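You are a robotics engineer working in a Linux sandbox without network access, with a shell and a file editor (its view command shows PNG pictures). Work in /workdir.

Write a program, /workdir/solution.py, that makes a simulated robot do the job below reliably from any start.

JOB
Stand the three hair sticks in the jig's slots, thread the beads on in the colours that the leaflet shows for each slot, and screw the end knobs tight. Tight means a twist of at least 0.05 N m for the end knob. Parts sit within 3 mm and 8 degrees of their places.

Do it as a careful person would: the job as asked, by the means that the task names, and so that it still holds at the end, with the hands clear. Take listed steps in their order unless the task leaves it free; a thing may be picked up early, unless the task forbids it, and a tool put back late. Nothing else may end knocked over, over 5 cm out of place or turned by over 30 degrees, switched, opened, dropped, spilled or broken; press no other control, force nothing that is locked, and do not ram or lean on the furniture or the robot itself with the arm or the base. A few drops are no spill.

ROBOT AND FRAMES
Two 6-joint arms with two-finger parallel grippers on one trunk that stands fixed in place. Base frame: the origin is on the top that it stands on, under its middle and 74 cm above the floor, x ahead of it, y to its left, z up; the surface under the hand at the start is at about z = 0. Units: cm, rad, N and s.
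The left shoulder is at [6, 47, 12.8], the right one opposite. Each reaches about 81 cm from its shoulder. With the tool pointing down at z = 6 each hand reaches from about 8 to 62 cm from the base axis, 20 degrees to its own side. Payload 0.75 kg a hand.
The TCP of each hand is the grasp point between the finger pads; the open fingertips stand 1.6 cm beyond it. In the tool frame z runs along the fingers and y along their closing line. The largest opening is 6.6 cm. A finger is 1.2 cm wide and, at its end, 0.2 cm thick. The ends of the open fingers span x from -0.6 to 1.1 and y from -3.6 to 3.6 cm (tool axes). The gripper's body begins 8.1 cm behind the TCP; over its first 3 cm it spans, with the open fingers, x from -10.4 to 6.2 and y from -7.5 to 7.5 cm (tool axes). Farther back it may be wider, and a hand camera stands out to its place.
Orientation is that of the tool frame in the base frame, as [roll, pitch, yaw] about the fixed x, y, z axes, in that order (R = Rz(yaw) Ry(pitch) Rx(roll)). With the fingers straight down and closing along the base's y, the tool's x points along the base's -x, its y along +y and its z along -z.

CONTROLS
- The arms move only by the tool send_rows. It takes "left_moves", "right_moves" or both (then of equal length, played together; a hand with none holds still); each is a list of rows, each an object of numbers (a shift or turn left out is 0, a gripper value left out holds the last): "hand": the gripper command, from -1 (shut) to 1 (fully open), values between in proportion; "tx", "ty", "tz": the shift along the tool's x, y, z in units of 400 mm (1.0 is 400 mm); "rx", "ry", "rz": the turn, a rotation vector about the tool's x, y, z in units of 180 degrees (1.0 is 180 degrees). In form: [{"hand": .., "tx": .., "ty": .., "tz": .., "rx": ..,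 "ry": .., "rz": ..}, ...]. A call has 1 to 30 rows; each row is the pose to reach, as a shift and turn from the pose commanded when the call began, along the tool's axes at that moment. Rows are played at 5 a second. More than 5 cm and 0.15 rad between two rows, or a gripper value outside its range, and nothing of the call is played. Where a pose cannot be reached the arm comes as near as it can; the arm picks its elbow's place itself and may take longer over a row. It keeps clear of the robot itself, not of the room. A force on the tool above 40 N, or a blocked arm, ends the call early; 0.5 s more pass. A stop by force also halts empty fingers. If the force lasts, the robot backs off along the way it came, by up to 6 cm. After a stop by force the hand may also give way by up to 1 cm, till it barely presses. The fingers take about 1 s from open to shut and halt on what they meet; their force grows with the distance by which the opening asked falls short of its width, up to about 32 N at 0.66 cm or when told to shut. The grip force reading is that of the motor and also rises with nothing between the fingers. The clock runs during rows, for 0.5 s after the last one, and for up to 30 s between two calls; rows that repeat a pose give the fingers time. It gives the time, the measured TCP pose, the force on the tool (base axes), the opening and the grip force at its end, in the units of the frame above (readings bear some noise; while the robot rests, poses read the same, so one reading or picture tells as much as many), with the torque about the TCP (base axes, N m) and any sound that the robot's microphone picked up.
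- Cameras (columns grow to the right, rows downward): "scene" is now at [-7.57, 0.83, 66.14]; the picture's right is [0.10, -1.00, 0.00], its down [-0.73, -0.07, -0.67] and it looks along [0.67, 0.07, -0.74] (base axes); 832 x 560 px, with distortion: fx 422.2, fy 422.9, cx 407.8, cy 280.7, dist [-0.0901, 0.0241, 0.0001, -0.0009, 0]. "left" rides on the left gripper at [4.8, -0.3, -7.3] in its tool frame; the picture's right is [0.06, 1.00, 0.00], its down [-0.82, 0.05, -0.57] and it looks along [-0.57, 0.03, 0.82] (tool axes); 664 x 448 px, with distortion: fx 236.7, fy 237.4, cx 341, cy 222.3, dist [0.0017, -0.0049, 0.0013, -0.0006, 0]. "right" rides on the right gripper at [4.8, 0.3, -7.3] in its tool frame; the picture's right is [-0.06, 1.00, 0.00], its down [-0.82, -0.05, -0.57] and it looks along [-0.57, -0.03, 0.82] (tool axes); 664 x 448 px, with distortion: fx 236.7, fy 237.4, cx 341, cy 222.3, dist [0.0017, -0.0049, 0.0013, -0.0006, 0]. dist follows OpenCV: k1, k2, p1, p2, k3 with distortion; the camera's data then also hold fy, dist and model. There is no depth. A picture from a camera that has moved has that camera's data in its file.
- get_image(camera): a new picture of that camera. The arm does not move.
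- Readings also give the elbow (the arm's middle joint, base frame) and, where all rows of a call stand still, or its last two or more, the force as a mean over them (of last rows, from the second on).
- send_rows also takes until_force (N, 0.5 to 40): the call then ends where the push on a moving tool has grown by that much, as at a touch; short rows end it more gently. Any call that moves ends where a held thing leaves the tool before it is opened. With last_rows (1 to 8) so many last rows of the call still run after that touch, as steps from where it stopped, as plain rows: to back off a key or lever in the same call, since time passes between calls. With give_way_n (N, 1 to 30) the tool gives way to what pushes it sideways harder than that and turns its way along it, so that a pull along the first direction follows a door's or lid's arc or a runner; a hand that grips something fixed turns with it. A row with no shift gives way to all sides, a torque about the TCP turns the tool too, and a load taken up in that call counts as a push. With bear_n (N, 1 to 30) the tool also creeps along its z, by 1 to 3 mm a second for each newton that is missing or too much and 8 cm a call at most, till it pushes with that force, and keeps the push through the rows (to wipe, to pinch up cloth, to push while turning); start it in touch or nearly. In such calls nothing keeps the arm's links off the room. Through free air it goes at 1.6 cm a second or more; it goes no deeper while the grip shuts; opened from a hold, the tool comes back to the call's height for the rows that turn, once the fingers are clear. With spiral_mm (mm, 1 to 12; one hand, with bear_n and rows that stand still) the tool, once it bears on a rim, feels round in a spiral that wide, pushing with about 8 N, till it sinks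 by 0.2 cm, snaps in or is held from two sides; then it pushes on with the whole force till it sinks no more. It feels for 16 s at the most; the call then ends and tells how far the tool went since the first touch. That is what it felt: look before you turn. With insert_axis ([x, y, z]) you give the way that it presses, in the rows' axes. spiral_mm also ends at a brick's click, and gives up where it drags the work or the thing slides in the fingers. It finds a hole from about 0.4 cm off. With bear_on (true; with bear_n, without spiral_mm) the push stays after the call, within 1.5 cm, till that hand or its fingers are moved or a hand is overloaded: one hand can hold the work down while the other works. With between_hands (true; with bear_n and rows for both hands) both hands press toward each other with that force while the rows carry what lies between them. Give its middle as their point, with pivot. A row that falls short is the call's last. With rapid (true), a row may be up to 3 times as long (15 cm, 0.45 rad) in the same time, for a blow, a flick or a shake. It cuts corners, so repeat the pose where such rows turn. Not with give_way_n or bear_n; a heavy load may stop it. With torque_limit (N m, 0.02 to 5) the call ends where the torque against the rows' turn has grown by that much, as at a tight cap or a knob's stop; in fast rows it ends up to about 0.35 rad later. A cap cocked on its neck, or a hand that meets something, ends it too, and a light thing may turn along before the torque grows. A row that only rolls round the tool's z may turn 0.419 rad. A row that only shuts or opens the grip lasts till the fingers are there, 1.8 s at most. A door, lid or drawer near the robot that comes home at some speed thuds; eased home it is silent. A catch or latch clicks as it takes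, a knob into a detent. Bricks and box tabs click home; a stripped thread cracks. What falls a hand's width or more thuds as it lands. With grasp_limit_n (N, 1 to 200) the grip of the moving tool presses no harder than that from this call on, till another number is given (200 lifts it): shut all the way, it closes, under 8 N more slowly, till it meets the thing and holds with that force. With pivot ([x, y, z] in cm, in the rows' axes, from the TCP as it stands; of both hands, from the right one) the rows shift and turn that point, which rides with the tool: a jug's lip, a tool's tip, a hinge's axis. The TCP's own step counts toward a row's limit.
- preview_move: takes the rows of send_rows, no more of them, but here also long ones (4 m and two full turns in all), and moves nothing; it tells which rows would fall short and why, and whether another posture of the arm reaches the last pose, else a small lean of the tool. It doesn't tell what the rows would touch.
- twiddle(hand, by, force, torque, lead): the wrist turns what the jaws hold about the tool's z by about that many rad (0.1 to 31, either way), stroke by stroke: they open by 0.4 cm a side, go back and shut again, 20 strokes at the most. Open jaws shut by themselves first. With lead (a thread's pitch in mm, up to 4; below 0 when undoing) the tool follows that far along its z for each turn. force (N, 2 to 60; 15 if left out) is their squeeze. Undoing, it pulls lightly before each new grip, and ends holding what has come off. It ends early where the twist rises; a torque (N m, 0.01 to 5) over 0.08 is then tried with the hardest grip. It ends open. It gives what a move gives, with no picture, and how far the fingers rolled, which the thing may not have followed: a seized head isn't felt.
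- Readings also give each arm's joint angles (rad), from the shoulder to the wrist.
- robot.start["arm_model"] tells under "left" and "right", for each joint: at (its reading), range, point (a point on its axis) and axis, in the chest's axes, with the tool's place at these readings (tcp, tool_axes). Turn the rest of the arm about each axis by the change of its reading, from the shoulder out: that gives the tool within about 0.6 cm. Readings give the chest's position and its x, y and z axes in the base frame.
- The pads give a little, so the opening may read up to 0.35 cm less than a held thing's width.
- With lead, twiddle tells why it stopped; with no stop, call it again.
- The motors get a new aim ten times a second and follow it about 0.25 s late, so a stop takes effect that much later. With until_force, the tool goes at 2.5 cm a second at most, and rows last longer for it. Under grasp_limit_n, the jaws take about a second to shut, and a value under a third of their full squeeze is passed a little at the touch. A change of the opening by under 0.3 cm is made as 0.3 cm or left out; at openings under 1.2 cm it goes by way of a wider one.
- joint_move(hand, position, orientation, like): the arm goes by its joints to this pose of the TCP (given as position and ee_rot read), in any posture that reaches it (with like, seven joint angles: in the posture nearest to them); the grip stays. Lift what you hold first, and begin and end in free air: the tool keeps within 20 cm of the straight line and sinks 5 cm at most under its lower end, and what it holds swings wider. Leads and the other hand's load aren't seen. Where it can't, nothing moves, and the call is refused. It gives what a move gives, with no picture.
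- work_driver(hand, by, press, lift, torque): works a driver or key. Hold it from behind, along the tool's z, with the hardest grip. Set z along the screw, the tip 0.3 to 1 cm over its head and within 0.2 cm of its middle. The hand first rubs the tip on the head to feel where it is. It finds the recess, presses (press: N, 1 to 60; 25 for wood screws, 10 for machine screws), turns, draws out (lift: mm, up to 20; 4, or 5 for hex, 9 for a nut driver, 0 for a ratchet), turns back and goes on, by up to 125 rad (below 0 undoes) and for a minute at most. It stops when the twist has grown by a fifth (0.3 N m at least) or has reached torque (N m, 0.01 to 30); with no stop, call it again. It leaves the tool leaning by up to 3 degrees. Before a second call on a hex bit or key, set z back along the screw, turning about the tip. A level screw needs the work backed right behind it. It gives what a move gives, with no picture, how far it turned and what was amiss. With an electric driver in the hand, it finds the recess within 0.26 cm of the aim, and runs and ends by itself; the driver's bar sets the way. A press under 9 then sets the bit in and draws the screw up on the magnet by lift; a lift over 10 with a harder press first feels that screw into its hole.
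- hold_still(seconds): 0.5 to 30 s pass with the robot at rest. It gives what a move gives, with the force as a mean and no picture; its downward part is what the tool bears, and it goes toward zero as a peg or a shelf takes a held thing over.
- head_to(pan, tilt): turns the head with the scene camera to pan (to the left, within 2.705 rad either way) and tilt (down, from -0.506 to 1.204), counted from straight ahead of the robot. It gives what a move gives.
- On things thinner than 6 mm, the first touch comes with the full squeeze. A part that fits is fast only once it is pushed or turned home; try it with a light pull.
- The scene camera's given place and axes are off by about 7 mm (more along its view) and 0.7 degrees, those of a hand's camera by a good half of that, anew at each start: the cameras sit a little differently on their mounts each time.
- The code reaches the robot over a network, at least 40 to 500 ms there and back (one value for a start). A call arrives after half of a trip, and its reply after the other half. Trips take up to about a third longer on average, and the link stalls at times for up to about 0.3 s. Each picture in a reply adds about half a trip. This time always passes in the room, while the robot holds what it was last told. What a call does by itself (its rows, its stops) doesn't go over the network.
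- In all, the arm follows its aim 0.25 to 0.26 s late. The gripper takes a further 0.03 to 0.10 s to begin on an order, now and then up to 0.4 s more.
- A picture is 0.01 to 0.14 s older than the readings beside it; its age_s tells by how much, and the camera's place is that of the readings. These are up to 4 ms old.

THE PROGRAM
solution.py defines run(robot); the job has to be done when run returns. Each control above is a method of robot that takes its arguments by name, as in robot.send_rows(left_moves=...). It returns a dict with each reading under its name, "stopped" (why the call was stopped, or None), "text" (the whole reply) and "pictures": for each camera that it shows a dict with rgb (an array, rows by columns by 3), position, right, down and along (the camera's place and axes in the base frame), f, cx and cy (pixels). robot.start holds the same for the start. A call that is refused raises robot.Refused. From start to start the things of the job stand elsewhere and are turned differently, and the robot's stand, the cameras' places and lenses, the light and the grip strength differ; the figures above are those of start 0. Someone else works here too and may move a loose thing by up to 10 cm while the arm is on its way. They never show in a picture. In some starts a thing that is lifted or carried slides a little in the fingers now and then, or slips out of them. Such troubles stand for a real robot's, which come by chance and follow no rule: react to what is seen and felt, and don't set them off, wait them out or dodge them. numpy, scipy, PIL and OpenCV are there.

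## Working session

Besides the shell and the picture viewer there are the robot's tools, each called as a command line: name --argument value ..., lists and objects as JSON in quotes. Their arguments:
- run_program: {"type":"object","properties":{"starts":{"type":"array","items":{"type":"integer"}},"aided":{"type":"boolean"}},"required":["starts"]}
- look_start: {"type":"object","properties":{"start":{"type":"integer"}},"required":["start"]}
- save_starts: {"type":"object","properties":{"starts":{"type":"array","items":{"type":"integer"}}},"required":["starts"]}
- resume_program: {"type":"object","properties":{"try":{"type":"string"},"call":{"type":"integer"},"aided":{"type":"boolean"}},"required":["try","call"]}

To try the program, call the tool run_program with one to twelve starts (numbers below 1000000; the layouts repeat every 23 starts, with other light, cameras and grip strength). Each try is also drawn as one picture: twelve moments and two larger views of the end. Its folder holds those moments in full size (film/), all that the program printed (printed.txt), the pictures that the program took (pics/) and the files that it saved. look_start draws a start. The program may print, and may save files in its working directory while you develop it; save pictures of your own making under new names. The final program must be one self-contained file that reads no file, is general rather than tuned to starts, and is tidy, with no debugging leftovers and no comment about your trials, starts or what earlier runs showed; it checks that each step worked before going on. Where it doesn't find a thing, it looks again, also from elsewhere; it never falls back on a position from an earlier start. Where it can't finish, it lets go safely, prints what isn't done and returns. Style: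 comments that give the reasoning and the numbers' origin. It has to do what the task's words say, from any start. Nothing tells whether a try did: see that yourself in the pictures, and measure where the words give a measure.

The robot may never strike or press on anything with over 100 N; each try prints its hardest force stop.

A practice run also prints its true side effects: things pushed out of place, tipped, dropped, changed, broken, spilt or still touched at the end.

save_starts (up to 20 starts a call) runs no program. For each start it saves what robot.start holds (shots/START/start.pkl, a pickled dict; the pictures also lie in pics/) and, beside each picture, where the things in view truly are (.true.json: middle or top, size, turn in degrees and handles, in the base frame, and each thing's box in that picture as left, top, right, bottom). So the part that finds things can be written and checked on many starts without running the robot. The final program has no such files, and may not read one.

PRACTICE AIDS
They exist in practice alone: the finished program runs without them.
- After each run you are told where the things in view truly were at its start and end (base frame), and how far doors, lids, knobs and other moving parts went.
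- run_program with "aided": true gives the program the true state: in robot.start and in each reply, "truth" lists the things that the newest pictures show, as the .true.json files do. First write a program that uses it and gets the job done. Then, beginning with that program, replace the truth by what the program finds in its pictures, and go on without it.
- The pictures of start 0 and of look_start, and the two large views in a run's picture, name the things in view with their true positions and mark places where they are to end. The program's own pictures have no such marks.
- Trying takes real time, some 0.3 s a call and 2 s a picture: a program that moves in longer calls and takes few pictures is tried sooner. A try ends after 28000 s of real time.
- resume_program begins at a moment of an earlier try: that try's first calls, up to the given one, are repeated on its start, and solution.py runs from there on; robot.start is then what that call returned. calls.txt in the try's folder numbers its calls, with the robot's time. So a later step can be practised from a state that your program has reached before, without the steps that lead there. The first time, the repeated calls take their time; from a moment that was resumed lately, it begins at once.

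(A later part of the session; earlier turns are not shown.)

```bash
cd /workdir && cat src/s6_room.py src/s7_job.py
```

```text
# ---------------------------------------------------------------- keeping clear of things

def box_points(frame, half, gap=0.8):
    """Points on the top and the sides of a box that stands on the table (half depth, half length, top)."""
    lows = np.multiply(half, [-1, -1, 0])
    axes = [np.linspace(low, high, int((high - low) / gap) + 2) for low, high in zip(lows, half)]
    grid = np.stack(np.meshgrid(*axes), -1).reshape(-1, 3)
    return apply(frame, grid[(np.abs(grid) > np.subtract(half, 1e-6)).any(1)])


def post_points(x, y, radius, top):
    count = max(6, int(8 * radius))
    return np.vstack([ring(radius, z, count) for z in np.linspace(top, 0.3, int(top / 0.7) + 2)]) + [x, y, 0]


def hand_boxes(opening, load):
    """The hand and the points of its load as boxes (x0, x1, y0, y1, z0, z1); its body is padded by 0.6 cm."""
    body = np.array([(-3.3, 3.3, -7.5, 7.5, -11.3, -8.1),       # the fingers' rail
                     (3.0, 6.4, -1.4, 1.4, -9.2, -6.6),         # the camera
                     (-10.6, -3.0, -2.3, 2.3, -14.5, -8.8),     # the box opposite
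                     (-3.0, 3.0, -3.0, 3.0, -23.0, -11.3)]) + np.tile([-0.6, 0.6], 3)
    boxes = list(body) + [np.repeat(point, 2) + np.tile([-0.9, 0.9], 3) for point in load]
    for front, back in zip((1.6, 0.8, 0, -1.2, -2.6, -4), (0.8, 0, -1.2, -2.6, -4, -8.1)):
        rise = FINGERTIP - back
        x = max(-0.2 - 0.37 * rise, -3.2), 3.1 if back < -4 else 0.8 + 0.2 * rise
        outer = opening / 2 + min(0.2 + 0.43 * rise, 2.7)
        boxes += [(*x, opening / 2, outer, back, front), (*x, -outer, -opening / 2, back, front)]
    return np.array(boxes)


def segment_distance(points, a, b):
    share = np.clip((points - a) @ (b - a) / ((b - a) @ (b - a)), 0, 1)
    return norm(points - a - share[:, None] * (b - a))


class Room:
    """What stands on the table, as named point clouds, and ways round it."""

    def __init__(self, arms):
        self.things, self.ledges = {}, {}
        # Each arm's foot plate and turret, and the head's post; only the hands can meet these.
        self.robot = np.vstack([post_points(*arm.shoulder[:2], radius, top) for arm in arms
                                for radius, top in ((11, 1.5), (7.6, 17))] + [post_points(0, 0, 5.5, 30)])

    def add_ledge(self, name, frame, half):
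        """A box on whose top a fallen part can come to rest."""
        self.things[name], self.ledges[name] = box_points(frame, half), (frame, half)

    def ground(self, point):
        return max([half[2] for frame, half in self.ledges.values()
                    if np.all(np.abs(apply(inverse(frame), point))[:2] < half[:2])], default=0.0)

    def under(self, part):
        """A part and the ledges that are no higher than its own, which the fingers may come down to."""
        return [part] + [name for name, (_, half) in self.ledges.items() if half[2] <= part.ground]

    def fixtures(self, *without):
        return [cloud for name, cloud in self.things.items() if not isinstance(name, Part) and name not in without]

    def floor_gap(self, points):
        """How far the points are, seen from above, from anything that stands on the table."""
        feet = np.vstack([self.robot, *self.things.values()])
        return norm(feet[feet[:, 2] < 6, None, :2] - np.reshape(points, (-1, 3))[:, :2]).min()

    def clearance(self, arm, path, opening, load=(), without=()):
        """The least gap along the path, up to 5 cm. The fingertips may come down to the table.

        The links count as rods of their thickness; the upper arm's root stays over the robot's own foot."""
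        things = np.vstack([cloud for name, cloud in self.things.items() if name not in without] + [[(0, 0, 999)]])
        points, tall = np.vstack([things, self.robot]), things[things[:, 2] > 4]
        boxes, least = hand_boxes(opening, load), 5.0
        middles, halves = (boxes[:, 1::2] + boxes[:, ::2]) / 2, (boxes[:, 1::2] - boxes[:, ::2]) / 2
        for q in path:
            _, joints, tool = arm.chain(q + arm.zero)
            tool, (elbow, wrist) = moved(tool, arm.shift), joints[[2, 4]] + arm.shift
            local = apply(inverse(tool), points)
            local = local[(np.abs(local[:, 0] + 2) < 14) & (np.abs(local[:, 1]) < 13) & (local[:, 2] < 17)]
            if len(local):
                least = min(least, norm(np.maximum(np.abs(local[:, None] - middles) - halves, 0)).min())
            lowest = apply(tool, middles)[:, 2] - halves @ np.abs(tool[2, :3])
            least = min(least, lowest[:4].min(), lowest[-6:].min(),
                        segment_distance(tall, elbow, wrist).min() - 4,
                        segment_distance(tall, wrist + 12 * unit(elbow - wrist), wrist).min() - 6,
                        segment_distance(tall, (arm.shoulder + elbow) / 2, elbow).min() - 4.5)
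        return least

    @staticmethod
    def lift(arm, q, height):
        """The way up from q to a height, drawing in towards the shoulder where the reach ends."""
        path, tool = [q], arm.tool(q)
        while tool[2, 3] < height - 0.01:
            inwards = unit((arm.shoulder - tool[:3, 3]) * [1, 1, 0])
            for pull in (0, 0.5, 1, 2, -1):
                step = moved(tool, min(1.5, height - tool[2, 3]) * (UP + pull * inwards))
                q = arm.solve(step, path[-1])
                if q is not None:
                    break
            else:
                break
            path.append(q)
            tool = step
        return path

    def route(self, arm, goal, opening, load=(), without=(), margin=1.5):
        """Up, across and down to the readings goal, no higher than needed. None if there is no way."""
        def gap(path):
            return self.clearance(arm, path, opening, load, without)

        # Near its ends the way cannot have more room than they have.
        best, (up_margin, down_margin) = (0.4, None), np.clip([gap([arm.q]) - 0.2, gap([goal]) - 0.2], 0.05, margin)
        for height in (0, 9, 14, 20, 24, 28, 33):
            up, down = self.lift(arm, arm.q, height), self.lift(arm, goal, height)[::-1]
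            count = int(np.abs((down[0] - up[-1]) * [50, 50, 35, 15, 15, 8]).max() / 1.5) + 2
            across = np.linspace(up[-1], down[0], count)
            if min(arm.tool(q)[2, 3] for q in across[::3]) < min(5, arm.tool()[2, 3], arm.tool(goal)[2, 3]) - 0.5:
                continue
            spare = min(gap(up) / up_margin, gap(across) / margin, gap(down) / down_margin)
            if spare > best[0]:
                best = spare, up + list(across) + down
            if spare >= 1:
                break
        return best[1]


# ---------------------------------------------------------------- the robot at the table

CLEAR_ROW = 95          # the middle row of the part of a hand's picture that the fingers leave free
# Views of the jig from which an arm learns its joint zeros: x and y by the jig, distance, yaw, lean.
JIG_VIEWS = {"left": [(0, 0, 31, 0, 0), (0, 6, 27, -0.9, 0), (-1, 15, 28, 0, 0), (-1, 2, 25, -0.3, 0.35),
                      (0, -13, 27, 0, 0), (0, -3, 25, 0.8, 0), (-1, 0, 20, 0, 0)],
             "right": [(0, 0, 36, 1.1, 0.3), (0, 0, 32, 0.3, 0.3), (0, -2, 30, 1.7, 0.3), (0, 0, 42, 0.7, 0),
                       (0, -3, 26, 1.1, 0.5), (0, 0, 34, -0.2, 0.4)]}
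HEAD_AIMS = ((0.33, 0.95), (0.1, 0.9), (0.55, 0.9), (-0.3, 0.95))       # pan and tilt; the first shows the whole mat
# Tilts of the hand for taking something off the table, by size: a far thing needs the hand to lean
# outwards, a near one inwards. Beyond these the camera or the box opposite it comes down on the table.
TILTS = (0, 0.15, -0.15, 0.3, -0.3, 0.45, -0.45, 0.58, -0.58)


def note(*words):
    print(*words)


def back(tool, distance):
    return tool @ pose(position=(0, 0, -distance))


def fingertip_grasp(middle, height, yaw, tilt):
    """The tool pose with a thing's middle between the fingertips, and these 0.2 off the ground, height below."""
    x = 0.3 + 0.25 * tilt
    corner = max((0.79 - x) * np.sin(tilt), (-0.19 - x) * np.sin(tilt))
    depth = (height - 0.2 + 0.1 * abs(tilt) - corner) / np.cos(tilt)
    return pointing_down(middle, yaw, tilt) @ pose(position=(-x, 0, depth - FINGERTIP))


class Bench:
    """Looking, moving about, and learning where the large things are."""

    def __init__(self, robot):
        self.robot = robot
        self.left, self.right = self.arms = Arm(robot, "left"), Arm(robot, "right")
        self.room = Room(self.arms)
        self.gains = {"scene": 1, "left": 1, "right": 1}
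        self.jig = self.leaflet = None
        self.calibrated, self.parked = set(), set()
        self.load = ()                      # points of what is carried, in the tool frame

    def picture(self, camera):
        return self.robot.get_image(camera=camera)["pictures"][camera]

    def look(self, arm=None):
        """A view by a hand's camera, or by the head's."""
        name = arm.side if arm else "scene"
        view = View(self.picture(name))
        view.image *= self.gains[name]
        if arm:
            view.q, view.camera = arm.q, arm.tool() @ arm.mount
            mask_fingers(view, arm.mount, arm.width)
        return view

    def travel(self, arm, goal, opening=None, without=(), margin=1.5):
        """Goes to a tool pose by a way that is clear of everything known; the other arm waits aside."""
        for other in self.arms:
            if other is not arm:
                self.park(other)
        self.parked.discard(arm)
        self.drive(arm, goal, opening, without, margin)

    def drive(self, arm, goal, opening=None, without=(), margin=1.5):
        q = arm.solve(goal)
        if not arm.in_step and self.room.clearance(arm, [arm.q], arm.width, self.load, without) > 2:
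            arm.get_in_step()
        path = None if q is None else self.room.route(
            arm, q, max(arm.width, opening or 0), self.load, without, margin)
        if path is None:
            raise Trouble(f"no clear way for the {arm.side} hand to {goal[:3, 3].round(1)}")
        arm.follow(path, opening=opening)

    def park(self, arm):
        """High beside its shoulder an arm hides nothing from the head."""
        if arm not in self.parked:
            offset = (14, 4, 30) if arm is self.left else (18, 12, 28)
            self.drive(arm, pointing_down(arm.shoulder * [1, 1, 0] + offset))
            self.parked.add(arm)

    def vantage(self, arm, target, distance, yaw=0.0, lean=0.0, margin=3.0):
        """A tool pose that shows target above the fingers, leaning over to it if it is far."""
        eye = arm.mount[:3, 3]
        sight = eye + distance * arm.mount[:3, :3] @ unit([0, (CLEAR_ROW - 224) / 237, 1])
        axis = unit(np.cross(np.subtract(target, arm.shoulder), UP))
        for angle in np.r_[np.arange(lean, 0.9, 0.07), np.arange(lean, -0.6, -0.07)]:
            rotation = turn(axis * angle) @ pointing_down((0, 0, 0), yaw)[:3, :3]
            tool = pose(rotation, target - rotation @ sight)
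            q = arm.solve(tool)
            if q is not None and q[2] > LEAST_ELBOW + 0.15 and self.room.clearance(arm, [q], FULL_OPENING) > margin:
                return tool
        return None

    def look_at(self, arm, target, distance, yaw=0.0, lean=0.0, margin=3.0):
        tool = self.vantage(arm, target, distance, yaw, lean, margin)
        if tool is None:
            return None
        self.travel(arm, tool, FULL_OPENING, margin=margin)
        return self.look(arm)

    def overview(self, pan, tilt):
        for arm in self.arms:
            self.park(arm)
        self.robot.head_to(pan=pan, tilt=tilt)
        return self.look()

    def searches(self):
        """Ever wider looks: by the head, then by the left hand from above, from three sides in turn."""
        for yaw in (0, -1.6, 1.6):
            for pan, tilt in (HEAD_AIMS[0], (0.8, 1.15), (-0.4, 1.15)):
                yield self.overview(pan, tilt)
            for x, y in ((3, 0), (8, 20), (6, -20), (-12, -8), (-12, 14), (-12, -28), (0, 32), (-22, -5)):
                yield self.look_at(self.left, apply(self.jig, (x, y, 0)), 26, yaw)

    def free_spots(self, arm, room):
        """Spots with so much room round them and well in the left hand's reach, the nearest first.

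        Brass shows better on the mat, which begins 16 cm before the jig, than on the bare wood."""
        spots = apply(self.jig, [(x, y, 0) for x in range(-22, 10, 2) for y in range(-24, 22, 2)])
        for spot in spots[np.argsort(norm(spots - arm.tool()[:3, 3]) + 10 * (spots[:, 0] < self.jig[0, 3] - 15))]:
            if 32 < norm((spot - self.left.shoulder)[:2]) < 51 and spot[0] > 14 and self.room.floor_gap(spot) > room:
                yield spot[:2]

    def face_jig(self):
        """Turns the head to the jig. Returns where its camera then is."""
        self.robot.head_to(pan=heading(self.jig[:3, 3]) - 0.15, tilt=0.95)
        return self.look().camera[:3, 3]

    def prepare(self, attempt):
        """Clears the head's view and finds the jig and the leaflets in it. Returns that view."""
        for arm in self.arms:
            found = fit_mount(arm, View(self.picture(arm.side)))
            arm.get_in_step()
            arm.follow(self.room.lift(arm, arm.q, 28))
            self.park(arm)
            if not found:                   # from here the fingers have another background
                fit_mount(arm, View(self.picture(arm.side)))
        for pan, tilt in np.roll(HEAD_AIMS, -attempt, 0).tolist():
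            self.gains["scene"] = 1
            view = self.overview(pan, tilt)
            score, jig = find_jig(view, (12, 58, -25, 45), np.radians(range(-60, 61, 3)))
            fit = Fit(jig_edges, [(view, view.camera)], jig, [0.3, 0.3, 0, 0, 0, 0.03], (4, 2, 1.5))
            if score > 0.4 and fit.support > 0.6:
                break
        else:
            raise Trouble("the jig was not found")
        self.set_jig(fit.frame)
        self.gains["scene"] = white_balance(view, self.jig)
        view.image *= self.gains["scene"]
        # Each kit's leaflet stands behind it; the next kit is to the right, and nothing of it is 10 cm high.
        self.leaflet, other = (find_leaflet(view, self.jig @ flat(16, y, 0)).frame for y in (0, -55))
        grid = np.meshgrid(np.linspace(-0.5, 0.5, 28) * SHEET[0], np.linspace(0, 1, 20) * SHEET[1])
        card = on_sheet(*grid).reshape(-1, 3)
        self.room.things.update({"leaflet": apply(self.leaflet, card), "other leaflet": apply(other, card),
                                 "other kit": box_points(other @ flat(-19, -2, 0), (17, 19, 10), 2)})
        return view

    def set_jig(self, frame):
        self.jig = flat(*frame[:2, 3], heading(frame[:, 0]))
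        self.room.add_ledge("plate", self.jig, PLATE)
        self.room.add_ledge("block", self.jig, BLOCK)

    def calibrate(self, arm):
        """Views the jig from several postures. Returns the views, which also show the table round it.

        Till the first sighting the hand may be some cm from where it is read, so it keeps farther off."""
        calibration, views, self.gains[arm.side] = Calibration(arm, self.jig), [], 1
        for x, y, distance, yaw, lean in JIG_VIEWS[arm.side]:
            for margin in (3.0,) if calibration.sightings else (4.9, 3.5):
                view = self.look_at(arm, apply(self.jig, (x, y, 2)), distance, yaw, lean, margin)
                if view:
                    views.append(view)
                    calibration.add(view)
                    break
        note("calibrated", len(views), len(calibration.sightings), np.degrees(arm.zero), calibration.values[6:9])
        if len(calibration.sightings) < 3:
            raise Trouble(f"the {arm.side} camera did not find the jig")
        for view in views:
            view.camera = arm.tool(view.q) @ arm.mount
        self.gains[arm.side] = np.median([white_balance(view, self.jig) for view in views], 0)
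        for view in views:
            view.image *= self.gains[arm.side]
        self.calibrated.add(arm)
        return views

    def drift(self, view):
        """The small correction that takes the left arm's idea of the base frame to the jig's."""
        tcp = pose(position=(view.camera @ inverse(self.left.mount))[:3, 3])
        fit = Fit(jig_edges, [(view, view.camera)], self.jig, [0.2] * 3 + [0.005] * 3, (6, 3, 1.5, 1.5), pivot=tcp)
        note("drift", fit.support, fit.count, six_of(inverse(tcp) @ self.jig @ inverse(fit.frame) @ tcp) * [10, 10, 10, 57, 57, 57])
        if fit.support < 0.6 or fit.count < 60:
            raise Trouble("the jig is not where it was")
        return self.jig @ inverse(fit.frame)
```

```bash
cd /workdir && cat src/s9_parts.py
```

```text
# ---------------------------------------------------------------- beads and knobs on the table

LOOKALIKE = {"yellow": "knob", "knob": "yellow"}


def resting(kind, spot, ground, stance, yaw):
    """A part at rest. On its head, a knob has its origin 0.9 above the ground."""
    height = {1: BEAD / 2, 0: SHAPES[kind][1] / 2, -1: 0.9}[stance]
    axes = {1: np.eye(3), 0: np.roll(np.eye(3), 1, 0), -1: FINGERS_DOWN}[stance]
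    return Part(kind, flat(*spot[:2], yaw, ground + height) @ pose(axes), ground=ground)


def hue_map(view, kind):
    """How much each pixel of a close view has a kind's colour. Glare may be any kind's.

    Brass and yellow have log(blue / green) under -1, wood in shadow -0.6; log(red / green) is 0.35 and 0.22."""
    tone = tones(view.image)
    hue = likeness(tone, kind)
    if kind in LOOKALIKE:
        redness = (tone[..., 0] - 0.285) * (8 if kind == "knob" else -8)
        hue = np.clip(-2 * tone[..., 1] - 1.2, 0, 1) * np.clip(0.8 + redness, 0, 1)
    return np.float32(np.maximum(hue, np.clip((view.image.mean(2) - 200) / 60, 0, 0.5)))


def shift_part(view, hues, part, reach):
    """Shifts a part over its ground to where it has edges round it and its colour inside. Returns a score."""
    _, pixels, normals = part.edges()(view, inverse(view.camera) @ part.frame)
    if len(pixels) < 12:
        return 0.0
    shifts, middle = level_shifts(reach, 0.045), view.project(part.place)
    moves, pixels, normals = (view.project(part.place + shifts) - middle)[:, None], pixels[::2], normals[::2]
    change = norm(sample(view.image, pixels + moves + normals) - sample(view.image, pixels + moves - normals))
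    colour = sample(hues, middle + 0.68 * (pixels - middle) + moves).mean(1)
    score = (change / (change + 25)).mean(1) * (0.15 + colour) * np.exp(-0.15 * norm(shifts) ** 2)
    part.frame = moved(part.frame, shifts[score.argmax()])
    return score.max()


def fit_part(view, part, slack, reaches):
    """Fits a part that rests on its ground within slack of its pose."""
    spin = 0.15 if part.sides or part.stance == 0 else 0
    return Fit(part.edges(), [(view, view.camera)], part.frame, [slack, slack, 0.09, 0, 0, spin], reaches,
               pivot=pose(position=part.place))


def merit(view, hues, part):
    """Fits a part and rates the fit: by its edges, and by its colour, which has to end at them.

    Outlines are much the same in any stance, so marks on top count too: a dark hole where none
    should be, and the streaks that its flutes make along a lying knob."""
    fit = fit_part(view, part, 0.1, (3, 2, 1.5))
    if not fit.count:
        return 0.0
    part.frame = fit.frame
    middle, light, top = view.project(part.place), view.image.mean(2), part.place + 0.55 * UP
    outline = solid_edges([part.outline], held=True)(view, inverse(view.camera) @ part.frame)[1] - middle
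    inside, outside = (sample(hues, middle + scale * outline).mean() for scale in (0.68, 1.3))
    value = fit.support + 0.25 * inside - 0.4 * outside * (part.kind != "white")        # the plate is white too
    if part.stance == 0 or (part.kind, part.stance) == ("knob", 1):
        hole, face = (np.median(sample(light, view.project(top + ring(radius, 0, 12)))) for radius in (0.1, 0.45))
        value -= 0.3 * np.clip(2 * np.log((face + 8) / (hole + 8)) - 0.5, 0, 1)
    if (part.kind, part.stance) == ("knob", 0):
        patch, axis = top + level_shifts(0.45, 0.06), part.frame[:3, 2]
        along, across = (np.std(sample(light, view.project(patch + 0.08 * way)) - sample(light, view.project(patch)))
                         for way in (axis, np.cross(UP, axis)))
        value += 0.4 * ((across - along) / (across + along + 1) - 0.2)
    return value


def resight(view, part):
    """The merit and the pose of a part that should still be within 0.5 cm of its pose.

    Flat sides that mirror their surroundings can lead the shift astray, so the pose as it was is tried too."""
    hues, trials = hue_map(view, part.kind), [Part(part.kind, part.frame, ground=part.ground) for _ in range(2)]
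    shift_part(view, hues, trials[1], 0.5)
    return max(((merit(view, hues, trial), trial.frame) for trial in trials), key=lambda pair: pair[0])


def guesses(view, near):
    """What may rest within 1.4 cm of a listed part: for each kind and stance a merit and the part."""
    maps = {kind: hue_map(view, kind) for kind in SHAPES}
    firsts = [resting(kind, near.place, near.ground, 1, 0) for kind in SHAPES]
    scores, found = [shift_part(view, maps[part.kind], part, 1.4) for part in firsts], {}
    for first, score in zip(firsts, scores):
        kind, hues = first.kind, maps[first.kind]
        if score > 0.6 * max(scores) or kind == near.kind:
            turns = {1: 360 // (first.sides or 360), 0: 180} if kind != "knob" else {1: 1, 0: 360, -1: 1}
            for stance, period in turns.items():
                yaws = np.radians(range(0, period, 20))
                trials = [resting(kind, first.place, near.ground, stance, yaw) for yaw in yaws]
                trials.sort(key=lambda part: -shift_part(view, hues, part, 0.4))
                rated = [(merit(view, hues, part), part) for part in trials[:5]]
                found[kind, stance] = max(rated, key=lambda pair: pair[0])
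    return found


class Stock:
    """Keeps track of the loose parts, and looks for those that are missing."""

    def __init__(self, bench):
        self.bench, self.room, self.parts = bench, bench.room, []
        self.upset = set()                  # the kinds of which one may no longer be on its foot

    def enter(self, part):
        """A doubtful find is listed, but is no obstacle."""
        solid = part.sure or part.score > 0.4 and not part.ground
        self.room.things[part] = (post_points(*part.place[:2], 0.85, 1.5) + part.ground * UP)[:None if solid else 0]
        if part not in self.parts:
            self.parts.append(part)

    def remove(self, part):
        self.parts.remove(part)
        del self.room.things[part]

    def update(self, views, area=WORK_AREA, ground=0.0):
        """Enters what the views show at one level; returns the known parts that they show.

        With the head turned, its camera may put a part 2 cm from where a hand's camera does."""
        seen = []
        for found in find_parts(views, self.room.fixtures(), area, ground):
            def distance(known):
                alike = found.kind in (known.kind, LOOKALIKE.get(known.kind)) and known not in seen and known.score
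                return norm(known.place - found.place) / (2.2 if alike else 1.2)

            if self.room.ground(found.place) == ground:
                part = min(self.parts, key=distance, default=found)
                if distance(part) > 1:
                    part = found
                elif found.score > part.score and part not in seen:
                    part.kind, part.frame, part.ground = found.kind, found.frame, ground
                    part.score, part.sure = found.score, False
                self.enter(part)
                seen.append(part)
        return seen

    def choose(self, kind, searches):
        """The likeliest part of a kind. The longer the search, the less likely it has to be."""
        def rank(part):
            doubt = 0.45 - 0.04 * part.score if part.kind == LOOKALIKE.get(kind) and not part.sure else 0
            return (part.score if part.kind == kind else min(doubt, 0.7 * part.score)) * 0.7 ** part.failures

        for enough in np.linspace(0.4, 0.05, 15):
            best = max(self.parts, key=rank, default=None)
            if best and rank(best) > enough:
                return best
            view = next(searches, None)
            if view:
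                self.update([view])
                for frame, half in self.room.ledges.values():
                    self.update([view], around(frame[:3, 3], max(half) + 2), half[2])
                note("search", kind, [(part.kind, part.score, part.place) for part in self.parts if part.kind == kind])
        return None

    def identify(self, views, part):
        """Settles what a part is and how it rests, from ever more close views till they leave no doubt.

        A merit counts by what it has over 0.5. Things that are not of the kit stay under 0.78."""
        totals, best, mean = {}, {}, 0.0
        for count, view in enumerate(views, 1):
            for (kind, stance), (value, guess) in guesses(view, part).items():
                value -= 0.0 if stance == 1 else 0.04 if kind in self.upset else 0.2
                value -= 0.0 if kind == part.kind else 0.1 * norm(guess.place - part.place) ** 2 + 0.04
                totals[kind, stance] = totals.get((kind, stance), 0) + max(value - 0.46, 0)
                best[kind, stance] = max(best.get((kind, stance), (-9, None)), (value, guess), key=lambda pair: pair[0])
            first, second = sorted(totals, key=totals.get, reverse=True)[:2]
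            mean, (top, guess) = 0.5 + totals[first] / count, best[first]
            note("  is it", first, mean, second, totals[first] - totals[second], guess.place - part.place, guess.frame[:3, 2])
            if mean < 0.6 or mean > 0.85 and totals[first] - totals[second] > 0.12:
                break
        part.score, part.sure = 0.0, False      # it stays listed, so a false find is not tried again and again
        if mean > 0.72 and top > 0.74:
            part.kind, part.frame, part.score, part.sure = guess.kind, guess.frame, 1.0, True
            for double in [other for other in self.parts if other is not part and norm(other.place - part.place) < 1.2]:
                self.remove(double)
        self.enter(part)
        if mean:
            self.update([view], around(part.place, 7), part.ground)
        return part.sure


class Picker:
    """Picks parts off the table, and moves those that the left hand cannot take upright."""

    def __init__(self, bench, stock):
        self.bench, self.room, self.stock = bench, bench.room, stock
        self.held = None                    # the part in a hand

    @staticmethod
    def grasp(part, yaw, tilt, aside):
        tool = fingertip_grasp(part.place, part.place[2] - part.ground, yaw, tilt)
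        # A knob has to sit on the wrist's axis to be turned, and high, to leave the fingers off the beads.
        return tool @ pose(position=(0.25, 0, -0.15) if part.kind == "knob" and tilt == aside == 0 else (aside, 0, 0))

    def plan(self, arm, part, square, side=0.0):
        """The yaw, tilt and sideways shift that take a part with the most room, or None.

        A square grasp meets the part's sides, as nearly along its hole as can be. Any other serves
        only for a look, or to get the part out of a corner. side turns the yaw that is liked best."""
        count = 24 if not square else (part.sides or 24) if part.stance else 2
        first = heading(part.frame[:, 0 if part.stance else 2])
        liked = heading(part.place - arm.shoulder) + side + 0.7 * (part.failures // 2) * (-1) ** part.failures
        ways = []
        for way in itertools.product(wrap(first + np.arange(count) * 2 * np.pi / count), TILTS,
                                     (0,) if square else (0, 0.35, -0.35)):
            yaw, tilt, aside = way
            if square:
                along = -self.grasp(part, *way)[:3, 2] @ part.frame[:3, 2]
                cost = 2 * np.arccos(np.clip(along if part.kind == "knob" else abs(along), -1, 1))
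                cost += 2 * (tilt != 0 and part.stance == 1) + 0.1 * abs(wrap(yaw - liked))
            else:
                cost = 2 * abs(tilt) + 3 * abs(aside) + (0.8 if side else 0.1) * abs(wrap(yaw - liked))
                cost += abs(np.sin(2 * (yaw - first))) * (part.stance == 0 and not side)
            ways.append((cost, way))
        best = np.inf, None
        for cost, way in sorted(ways):
            path = [arm.solve(back(self.grasp(part, *way), distance)) for distance in (0, 3, 6) if cost < best[0]]
            if path and all(q is not None for q in path):
                gap = self.room.clearance(arm, path[2 * bool(side):], part.width + 1.2, without=self.room.under(part))
                if gap > (0.25 if square else 0.1) and cost + max(1 - gap, 0) < best[0]:
                    best = cost + max(1 - gap, 0), way
        return best[1]

    def way_for(self, part, choices):
        """The arm and the way for a part, and whether that is square. The left arm is preferred."""
        bench = self.bench
        for square, arm in itertools.product(choices, bench.arms):
            way = self.plan(arm, part, square)
            if way and arm not in bench.calibrated:
                self.stock.update(bench.calibrate(arm))
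                way = self.plan(arm, part, square)
            if way:
                return arm, way, square
        return None, None, False

    def close_views(self, arm, part):
        """From 6 cm off and from three sides, as the lamp's glare on a flat top shows from one side only."""
        for side in (0, 1.6, -1.6):
            way = self.plan(arm, part, False, side) or self.plan(arm, part, False, 0.1)
            if way:
                self.bench.travel(arm, back(self.grasp(part, *way), 6), part.width + 1.2)
                yield self.bench.look(arm)

    def pick(self, arm, part, way, square):
        bench, opening, (yaw, tilt, aside) = self.bench, part.width + 1.2, way
        bench.travel(arm, back(self.grasp(part, *way), 5), opening)
        arm.go(back(self.grasp(part, *way), 2.5), speed=1.2)
        value, frame = resight(bench.look(arm), part)
        note("close", part.kind, value, frame[:3, 3] - part.place)
        if value < 0.45:
            raise Trouble(f"the {part.kind} part is no longer in place")
        yaw += square * turn_vector(frame @ inverse(part.frame))[2]
        part.frame = frame
        tool = self.grasp(part, yaw, tilt, aside)
        arm.reach(back(tool, 1.1), 0.2)
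        arm.reach(tool, (0.1, 0.2, 0.13), 0.4)
        held = inverse(arm.tool()) @ part.frame
        arm.grip(0, grasp_limit_n=15)
        note("grip", arm.miss(tool), arm.width, arm.squeeze)
        if not (arm.holds(part.width) if square else arm.holds() and arm.width < 2.1):
            arm.grip(opening)
            self.stock.upset.add(part.kind)
            raise Trouble(f"the fingers missed the {part.kind} part")
        if part.kind != "knob" and held[2, 2] > 0:      # a bead is the same either way up
            held = held @ pose(turn([0, np.pi, 0]))
        self.stock.remove(part)
        self.held = Part(part.kind, pose(held[:3, :3], held[:3, 3] * [1, 0, 1]))
        bench.load = [self.held.place]
        arm.go(back(arm.tool(), 3), speed=1.5, free=False)

    def release(self, arm, opening):
        arm.grip(opening)
        self.held, self.bench.load = None, ()

    def sight_held(self, arm, views):
        """Fits the part between the fingers. If it has slid between the views, the last one counts."""
        part = self.held
        for use, slack in ((views, 1), (views[-1:], 1), (views[-1:], 2.5)):
            fit = Fit(part.edges(True), [(view, arm.mount) for view in use], part.frame,
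                      slack * np.array([0.15, 0.04, 0.1, 0.02, 0.06, 0.04]), (10 * slack, 4, 2, 1.5),
                      pivot=pose(position=part.place))
            note("held", fit.support, fit.count, fit.frame[:3, 3], fit.frame[:3, 3] - part.place, fit.frame[:3, 2])
            if fit.support > 0.5:
                part.frame = fit.frame
                return True
        return False

    def setting_down(self, arm, spot, yaw):
        """The tool pose that sets the held part on a spot, on its foot if possible, and the part at rest there.

        Let go within 30 degrees of a stance it rocks into it; it would tip over at about 40."""
        axis = self.held.frame[:3, 2]
        tilt = np.arctan2(-axis[0], -axis[2]) if abs(axis[1]) < 0.4 else 0
        if abs(tilt) > max(TILTS) + 0.55:
            tilt -= np.copysign(np.pi / 2, tilt)
        tool = pointing_down((0, 0, 0), yaw, np.clip(tilt, min(TILTS), max(TILTS)))
        fingertips, frame = np.vstack([finger_corners(arm.width, side)[:2] for side in (-1, 1)]), tool @ self.held.frame
        lowest = min(apply(frame, self.held.outline)[:, 2].min(), apply(tool, fingertips)[:, 2].min())
        stance = int(frame[2, 2] / 0.8)
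        return (moved(tool, np.r_[spot - frame[:2, 3], 0.05 - lowest]),
                resting(self.held.kind, spot, 0.0, stance, heading(frame[:, 0 if stance else 2])))

    def free_place(self, arm):
        """A spot and a yaw for setting the part down, if possible where the left hand can take it best."""
        places = []
        for spot in itertools.islice(self.bench.free_spots(arm, 2.8), 30):
            for yaw in heading(spot - arm.shoulder[:2]) + np.array([0, 0.7, -0.7, 1.6, -1.6, 3.1]):
                tool, part = self.setting_down(arm, spot, yaw)
                path = [arm.solve(back(tool, distance)) for distance in (0, 2.5, 5)]
                if all(q is not None for q in path) and self.room.clearance(arm, path, 3.0, self.bench.load) > 0.8:
                    way = self.plan(self.bench.left, part, True)
                    if way and abs(way[1]) == (0 if part.stance == 1 else max(TILTS)):
                        return spot, yaw
                    places.append((spot, yaw))
        if not places:
            raise Trouble("there is no free spot to set the part down")
        return places[RANDOM.integers(len(places))]

    def put_down(self, arm):
        bench, held = self.bench, self.held
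        for _ in range(4):
            spot, yaw = self.free_place(arm)
            bench.travel(arm, back(self.setting_down(arm, spot, yaw)[0], 5))
            view = bench.look(arm)
            self.sight_held(arm, [view])
            outline = view.project(held.outline * 1.15, inverse(arm.mount) @ held.frame)
            cv2.fillConvexPoly(view.free, cv2.convexHull(np.int32(outline)), 0)
            self.stock.update([view], around(spot, 5))
            if self.room.floor_gap(np.r_[spot, 0]) > 2:
                break
        tool, part = self.setting_down(arm, spot, yaw)
        arm.go(back(tool, 1.2), speed=1.2)
        arm.reach(tool, (0.3, 0.3, 0.15), 0.4)
        note("put", arm.miss(tool), spot, part.stance)
        self.release(arm, arm.width + 1.3)
        part.sure = True
        self.stock.enter(part)
        self.stock.upset.add(part.kind)
        arm.go(back(tool, 5), speed=1.5)

    def fetch(self, kind):
        """Ends with a part of the kind upright in the left hand."""
        bench, stock, searches = self.bench, self.stock, self.bench.searches()
        for _ in range(20):
            part = stock.choose(kind, searches)
            if part is None:
                continue
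            # How it rests is seen only from close by; till then any way to it will do for a look.
            first_arm = self.way_for(part, [False])[0] or bench.left
            note("fetch", kind, part.kind, part.score, part.place, first_arm.side)
            found = stock.identify(self.close_views(first_arm, part), part)
            part.failures += not found or part.kind == kind
            if not found or part.kind != kind:
                continue
            arm, way, square = self.way_for(part, [True, False])
            if way and arm is not first_arm:            # each arm has its own small errors
                found = stock.identify(self.close_views(arm, part), part)
                way = found and part.kind == kind and self.plan(arm, part, square)
            note("way", arm and arm.side, way, square)
            if way:
                self.pick(arm, part, way, square)
                if arm is bench.left and square and way[1] == 0 and part.stance == 1:
                    return
                self.put_down(arm)
        raise Lost(f"no {kind} part could be taken")
```

```bash
cd /workdir && cat src/s9z_run.py; sed -n 530,545p runs/039_start19/calls.txt | cut -c1-400; cat dev/harness.py
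```

```text
# ---------------------------------------------------------------- the job

class Job:
    def __init__(self, robot):
        self.robot, self.bench = robot, Bench(robot)
        self.sticks, self.stock = Sticks(self.bench), Stock(self.bench)
        self.rescue, self.picker, self.pins = Rescue(self.sticks), Picker(self.bench, self.stock), None
        # The leaflet's order: all sticks, then the beads layer by layer, then the knobs.
        self.to_do = ([("find the kit and read the leaflet", self.survey, ())]
                      + [(f"stand a stick in slot {slot + 1}", self.stand, (slot,)) for slot in (2, 1, 0)]
                      + [(f"thread bead {layer + 1} in slot {slot + 1}", self.thread, (slot, layer))
                         for layer in range(LAYERS) for slot in range(3)]
                      + [(f"screw the knob tight in slot {slot + 1}", self.screw, (slot,)) for slot in range(3)]
                      + [(f"set the stick in slot {slot + 1} upright", self.straighten, (slot,)) for slot in range(3)])

    def survey(self, attempt):
        bench = self.bench
        scene = bench.prepare(attempt)
        if not self.sticks.find(scene):
            raise Trouble("the rack was not found")
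        self.stock.update([scene] + bench.calibrate(bench.left))
        note("stock", [(part.kind, part.score, part.place[:2].round()) for part in self.stock.parts])
        self.pins = Pins(bench, self.picker, read_leaflet(bench))

    def stand(self, attempt, slot):
        """A stick that has left the fingers is in its slot, or back in its hole, or has fallen.

        One that has failed twice in the same grasp goes back to the rack, to be taken afresh."""
        sticks = self.sticks
        if sticks.held is None and attempt and sticks.is_standing(slot):
            return
        ready = sticks.pick(slot) if sticks.held is None else sticks.held[2, 2] < -0.9 and attempt % 2
        if not ready:
            self.rescue.to_rack()
            if not sticks.pick(slot):
                raise Trouble("the stick did not stay in the rack")
        elif attempt:
            sticks.measure()                # it may have slid in the fingers
        sticks.stand(slot)
        if not sticks.is_standing(slot):
            raise Trouble("the stick does not stand in its slot")

    def supply(self, attempt, kind):
        """A part that has failed twice is set down and taken afresh."""
        for arm in self.bench.arms:
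            if self.picker.held and arm.holds() and (attempt % 2 == 0 or arm is self.bench.right
                                                     or self.picker.held.frame[2, 2] > -0.93):
                self.picker.put_down(arm)
        if attempt:
            self.stock.upset.add(kind)
        if not self.picker.held:
            self.picker.fetch(kind)

    def thread(self, attempt, slot, layer):
        if attempt and not self.picker.held and self.pins.is_on(slot, layer):
            return
        self.supply(attempt, self.pins.kinds[slot][layer])
        self.pins.thread(slot, layer)
        if not self.pins.is_on(slot, layer):
            raise Trouble("the bead is not on the stick")

    def screw(self, attempt, slot):
        if not (attempt and not self.picker.held and self.pins.is_on(slot, LAYERS)):
            self.supply(attempt, "knob")
            self.pins.start_knob(slot)
        self.pins.tighten(slot)
        self.draw_back()

    def straighten(self, _attempt, slot):
        self.pins.straighten(slot)

    def draw_back(self):
        """Straight up is clear everywhere, also with a bead on its pin or a stick in its slot."""
        bench = self.bench
        if not any(arm.holds() for arm in bench.arms):
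            self.picker.held = self.sticks.held = None
            bench.load = ()
        for arm in bench.arms:
            height = arm.tool()[2, 3]
            if height < 21.5:
                arm.follow(bench.room.lift(arm, arm.q, 22 if height > 9 else height + 5), speed=1.5, free=False)

    def work(self):
        """A step that fails is tried again from a safe height, and takes up from how things then are."""
        while self.to_do:
            what, step, arguments = self.to_do[0]
            note("==", what, self.bench.left.reply["time_s"], checkpoint(self))
            for attempt in range(7):
                try:
                    if attempt:
                        self.draw_back()
                    step(attempt, *arguments)
                    break
                except Lost:
                    raise
                except (*MISHAPS, self.robot.Refused) as trouble:
                    print(f"While trying to {what}: {trouble}.")
                    note("TROUBLE", trouble, "" if isinstance(trouble, Trouble) else traceback.format_exc())
            else:
                raise Trouble(f"could not {what}")
            self.to_do.pop(0)

    def finish(self):
        """Whatever is still in a hand goes back to the rack or the table."""
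        self.draw_back()
        if self.sticks.held is not None:
            self.rescue.to_rack()
        for arm in self.bench.arms:
            if self.picker.held and arm.holds():
                self.picker.put_down(arm)
        for arm in self.bench.arms:
            self.bench.park(arm)


def run(robot):
    job = Job(robot)
    for stage in (job.work, job.finish):
        try:
            stage()
        except (*MISHAPS, robot.Refused) as trouble:
            print(f"Gave up: {trouble}.")
    print("Not done: " + "; ".join(what for what, _, _ in job.to_do) if job.to_do else "The job is done.")
530 769.0 s send_rows
531 769.1 s get_image
532 773.2 s send_rows
533 773.4 s get_image
534 775.9 s send_rows
535 777.6 s send_rows
536 777.7 s get_image
537 778.7 s send_rows
538 780.8 s send_rows
539 784.7 s send_rows
540 784.8 s get_image
541 785.8 s joint_move
542 788.5 s send_rows
543 788.6 s get_image
544 791.6 s send_rows
545 791.8 s get_image
exec(open('/workdir/dev/lib.py').read())
import os,time,traceback,copy
LOG=[]; T0=time.time(); QUIET=False
def fmt(w):
    if isinstance(w,(float,np.floating)): return '%.2f'%w
    if isinstance(w,(list,tuple)): return '['+' '.join(fmt(x) for x in w)+']'
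    return str(w)
def note(*words):
    line='%d| '%len(LOG)+' '.join(fmt(w) for w in words)
    if QUIET is not None:
        with open(NOTES,'a') as f: f.write(line+'\n')
    else: print(line)
NOTES='notes.txt'
def strip(r):
    r=dict(r)
    if 'pictures' in r: r['pictures']={k:{a:b for a,b in p.items() if a!='rgb'} for k,p in r['pictures'].items()}
    return r
def load_log(run):
    start,log=pickle.load(open(f'/workdir/runs/{run}/log.pkl','rb')); return start,log
class Done(BaseException): pass
class Tape:
    """Replays the first calls of an earlier run, then goes live; logs everything."""
    def __init__(s,robot,run=None,upto=10**9):
        s.robot=robot; s.old=[]; s.truth=[]
        if run: s.start,s.old=load_log(run); s.old=s.old[:upto]
        else: s.start=robot.start
        s.Refused=getattr(robot,'Refused',KeyError)
    def __getattr__(s,name):
        def call(**kw):
            if len(LOG)<len(s.old):
                n,k,r,jpg=s.old[len(LOG)]
                if n!=name: print('REPLAY MISMATCH',len(LOG),n,name); raise Done()
                LOG.append((n,k,r,jpg)); r=copy.deepcopy(r)
                for c,f in jpg.items(): r['pictures'][c]['rgb']=cv2.imdecode(f,1)
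            else:
                if s.robot is None: raise Done()
                r=getattr(s.robot,name)(**kw)
                LOG.append((name,kw,strip(r),{c:cv2.imencode('.png',np.asarray(p['rgb']),[cv2.IMWRITE_PNG_COMPRESSION,1])[1] for c,p in r.get('pictures',{}).items()}))
                if r.get('stopped'): note('STOPPED',name,r['stopped'])
            if r.get('truth'): s.truth=r['truth']
            return r
        return call
def near_truth(tape,p,word=''):
    c=[t for t in tape.truth if word in t['name']]
    if not c: return None
    t=min(c,key=lambda t:norm(np.subtract(t['centre'],p))); return t['name'],t['centre'],t['yaw'],t['tilt'],t['foot_top_z']
def harness(robot,main,run=None,upto=10**9):
    tape=Tape(robot,run,upto)
    try: main(tape)
    except Done: pass
    except Exception: print(traceback.format_exc()[-900:])
    finally:
        if robot is not None: pickle.dump((tape.start,LOG),open('log.pkl','wb')); print('calls',len(LOG),'cpu',round(time.process_time()))
import io
class _P(pickle.Pickler):
    def persistent_id(s,o):
        if isinstance(o,Tape): return 'TAPE'
        if isinstance(o,type) and globals().get(o.__name__) is o: return o.__name__
class _U(pickle.Unpickler):
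    def persistent_load(s,n): return s.tape if n=='TAPE' else globals()[n]
BASE=[0]
def checkpoint(obj,folder='.'):
    n=BASE[0]+len(LOG)
    with open(f'{folder}/cp{n}.pkl','wb') as f: _P(f).dump(obj)
    return n
def restore(tape,run,n):
    u=_U(open(f'/workdir/runs/{run}/cp{n}.pkl','rb')); u.tape=tape; BASE[0]=n
    return u.load()
def views_of(run):
    """(index, camera, picture dict with rgb) of a logged run"""
    for i,(n,k,r,jpg) in enumerate(load_log(run)[1]):
        for c,f in jpg.items(): yield i,c,dict(r['pictures'][c],rgb=cv2.imdecode(f,1))
```

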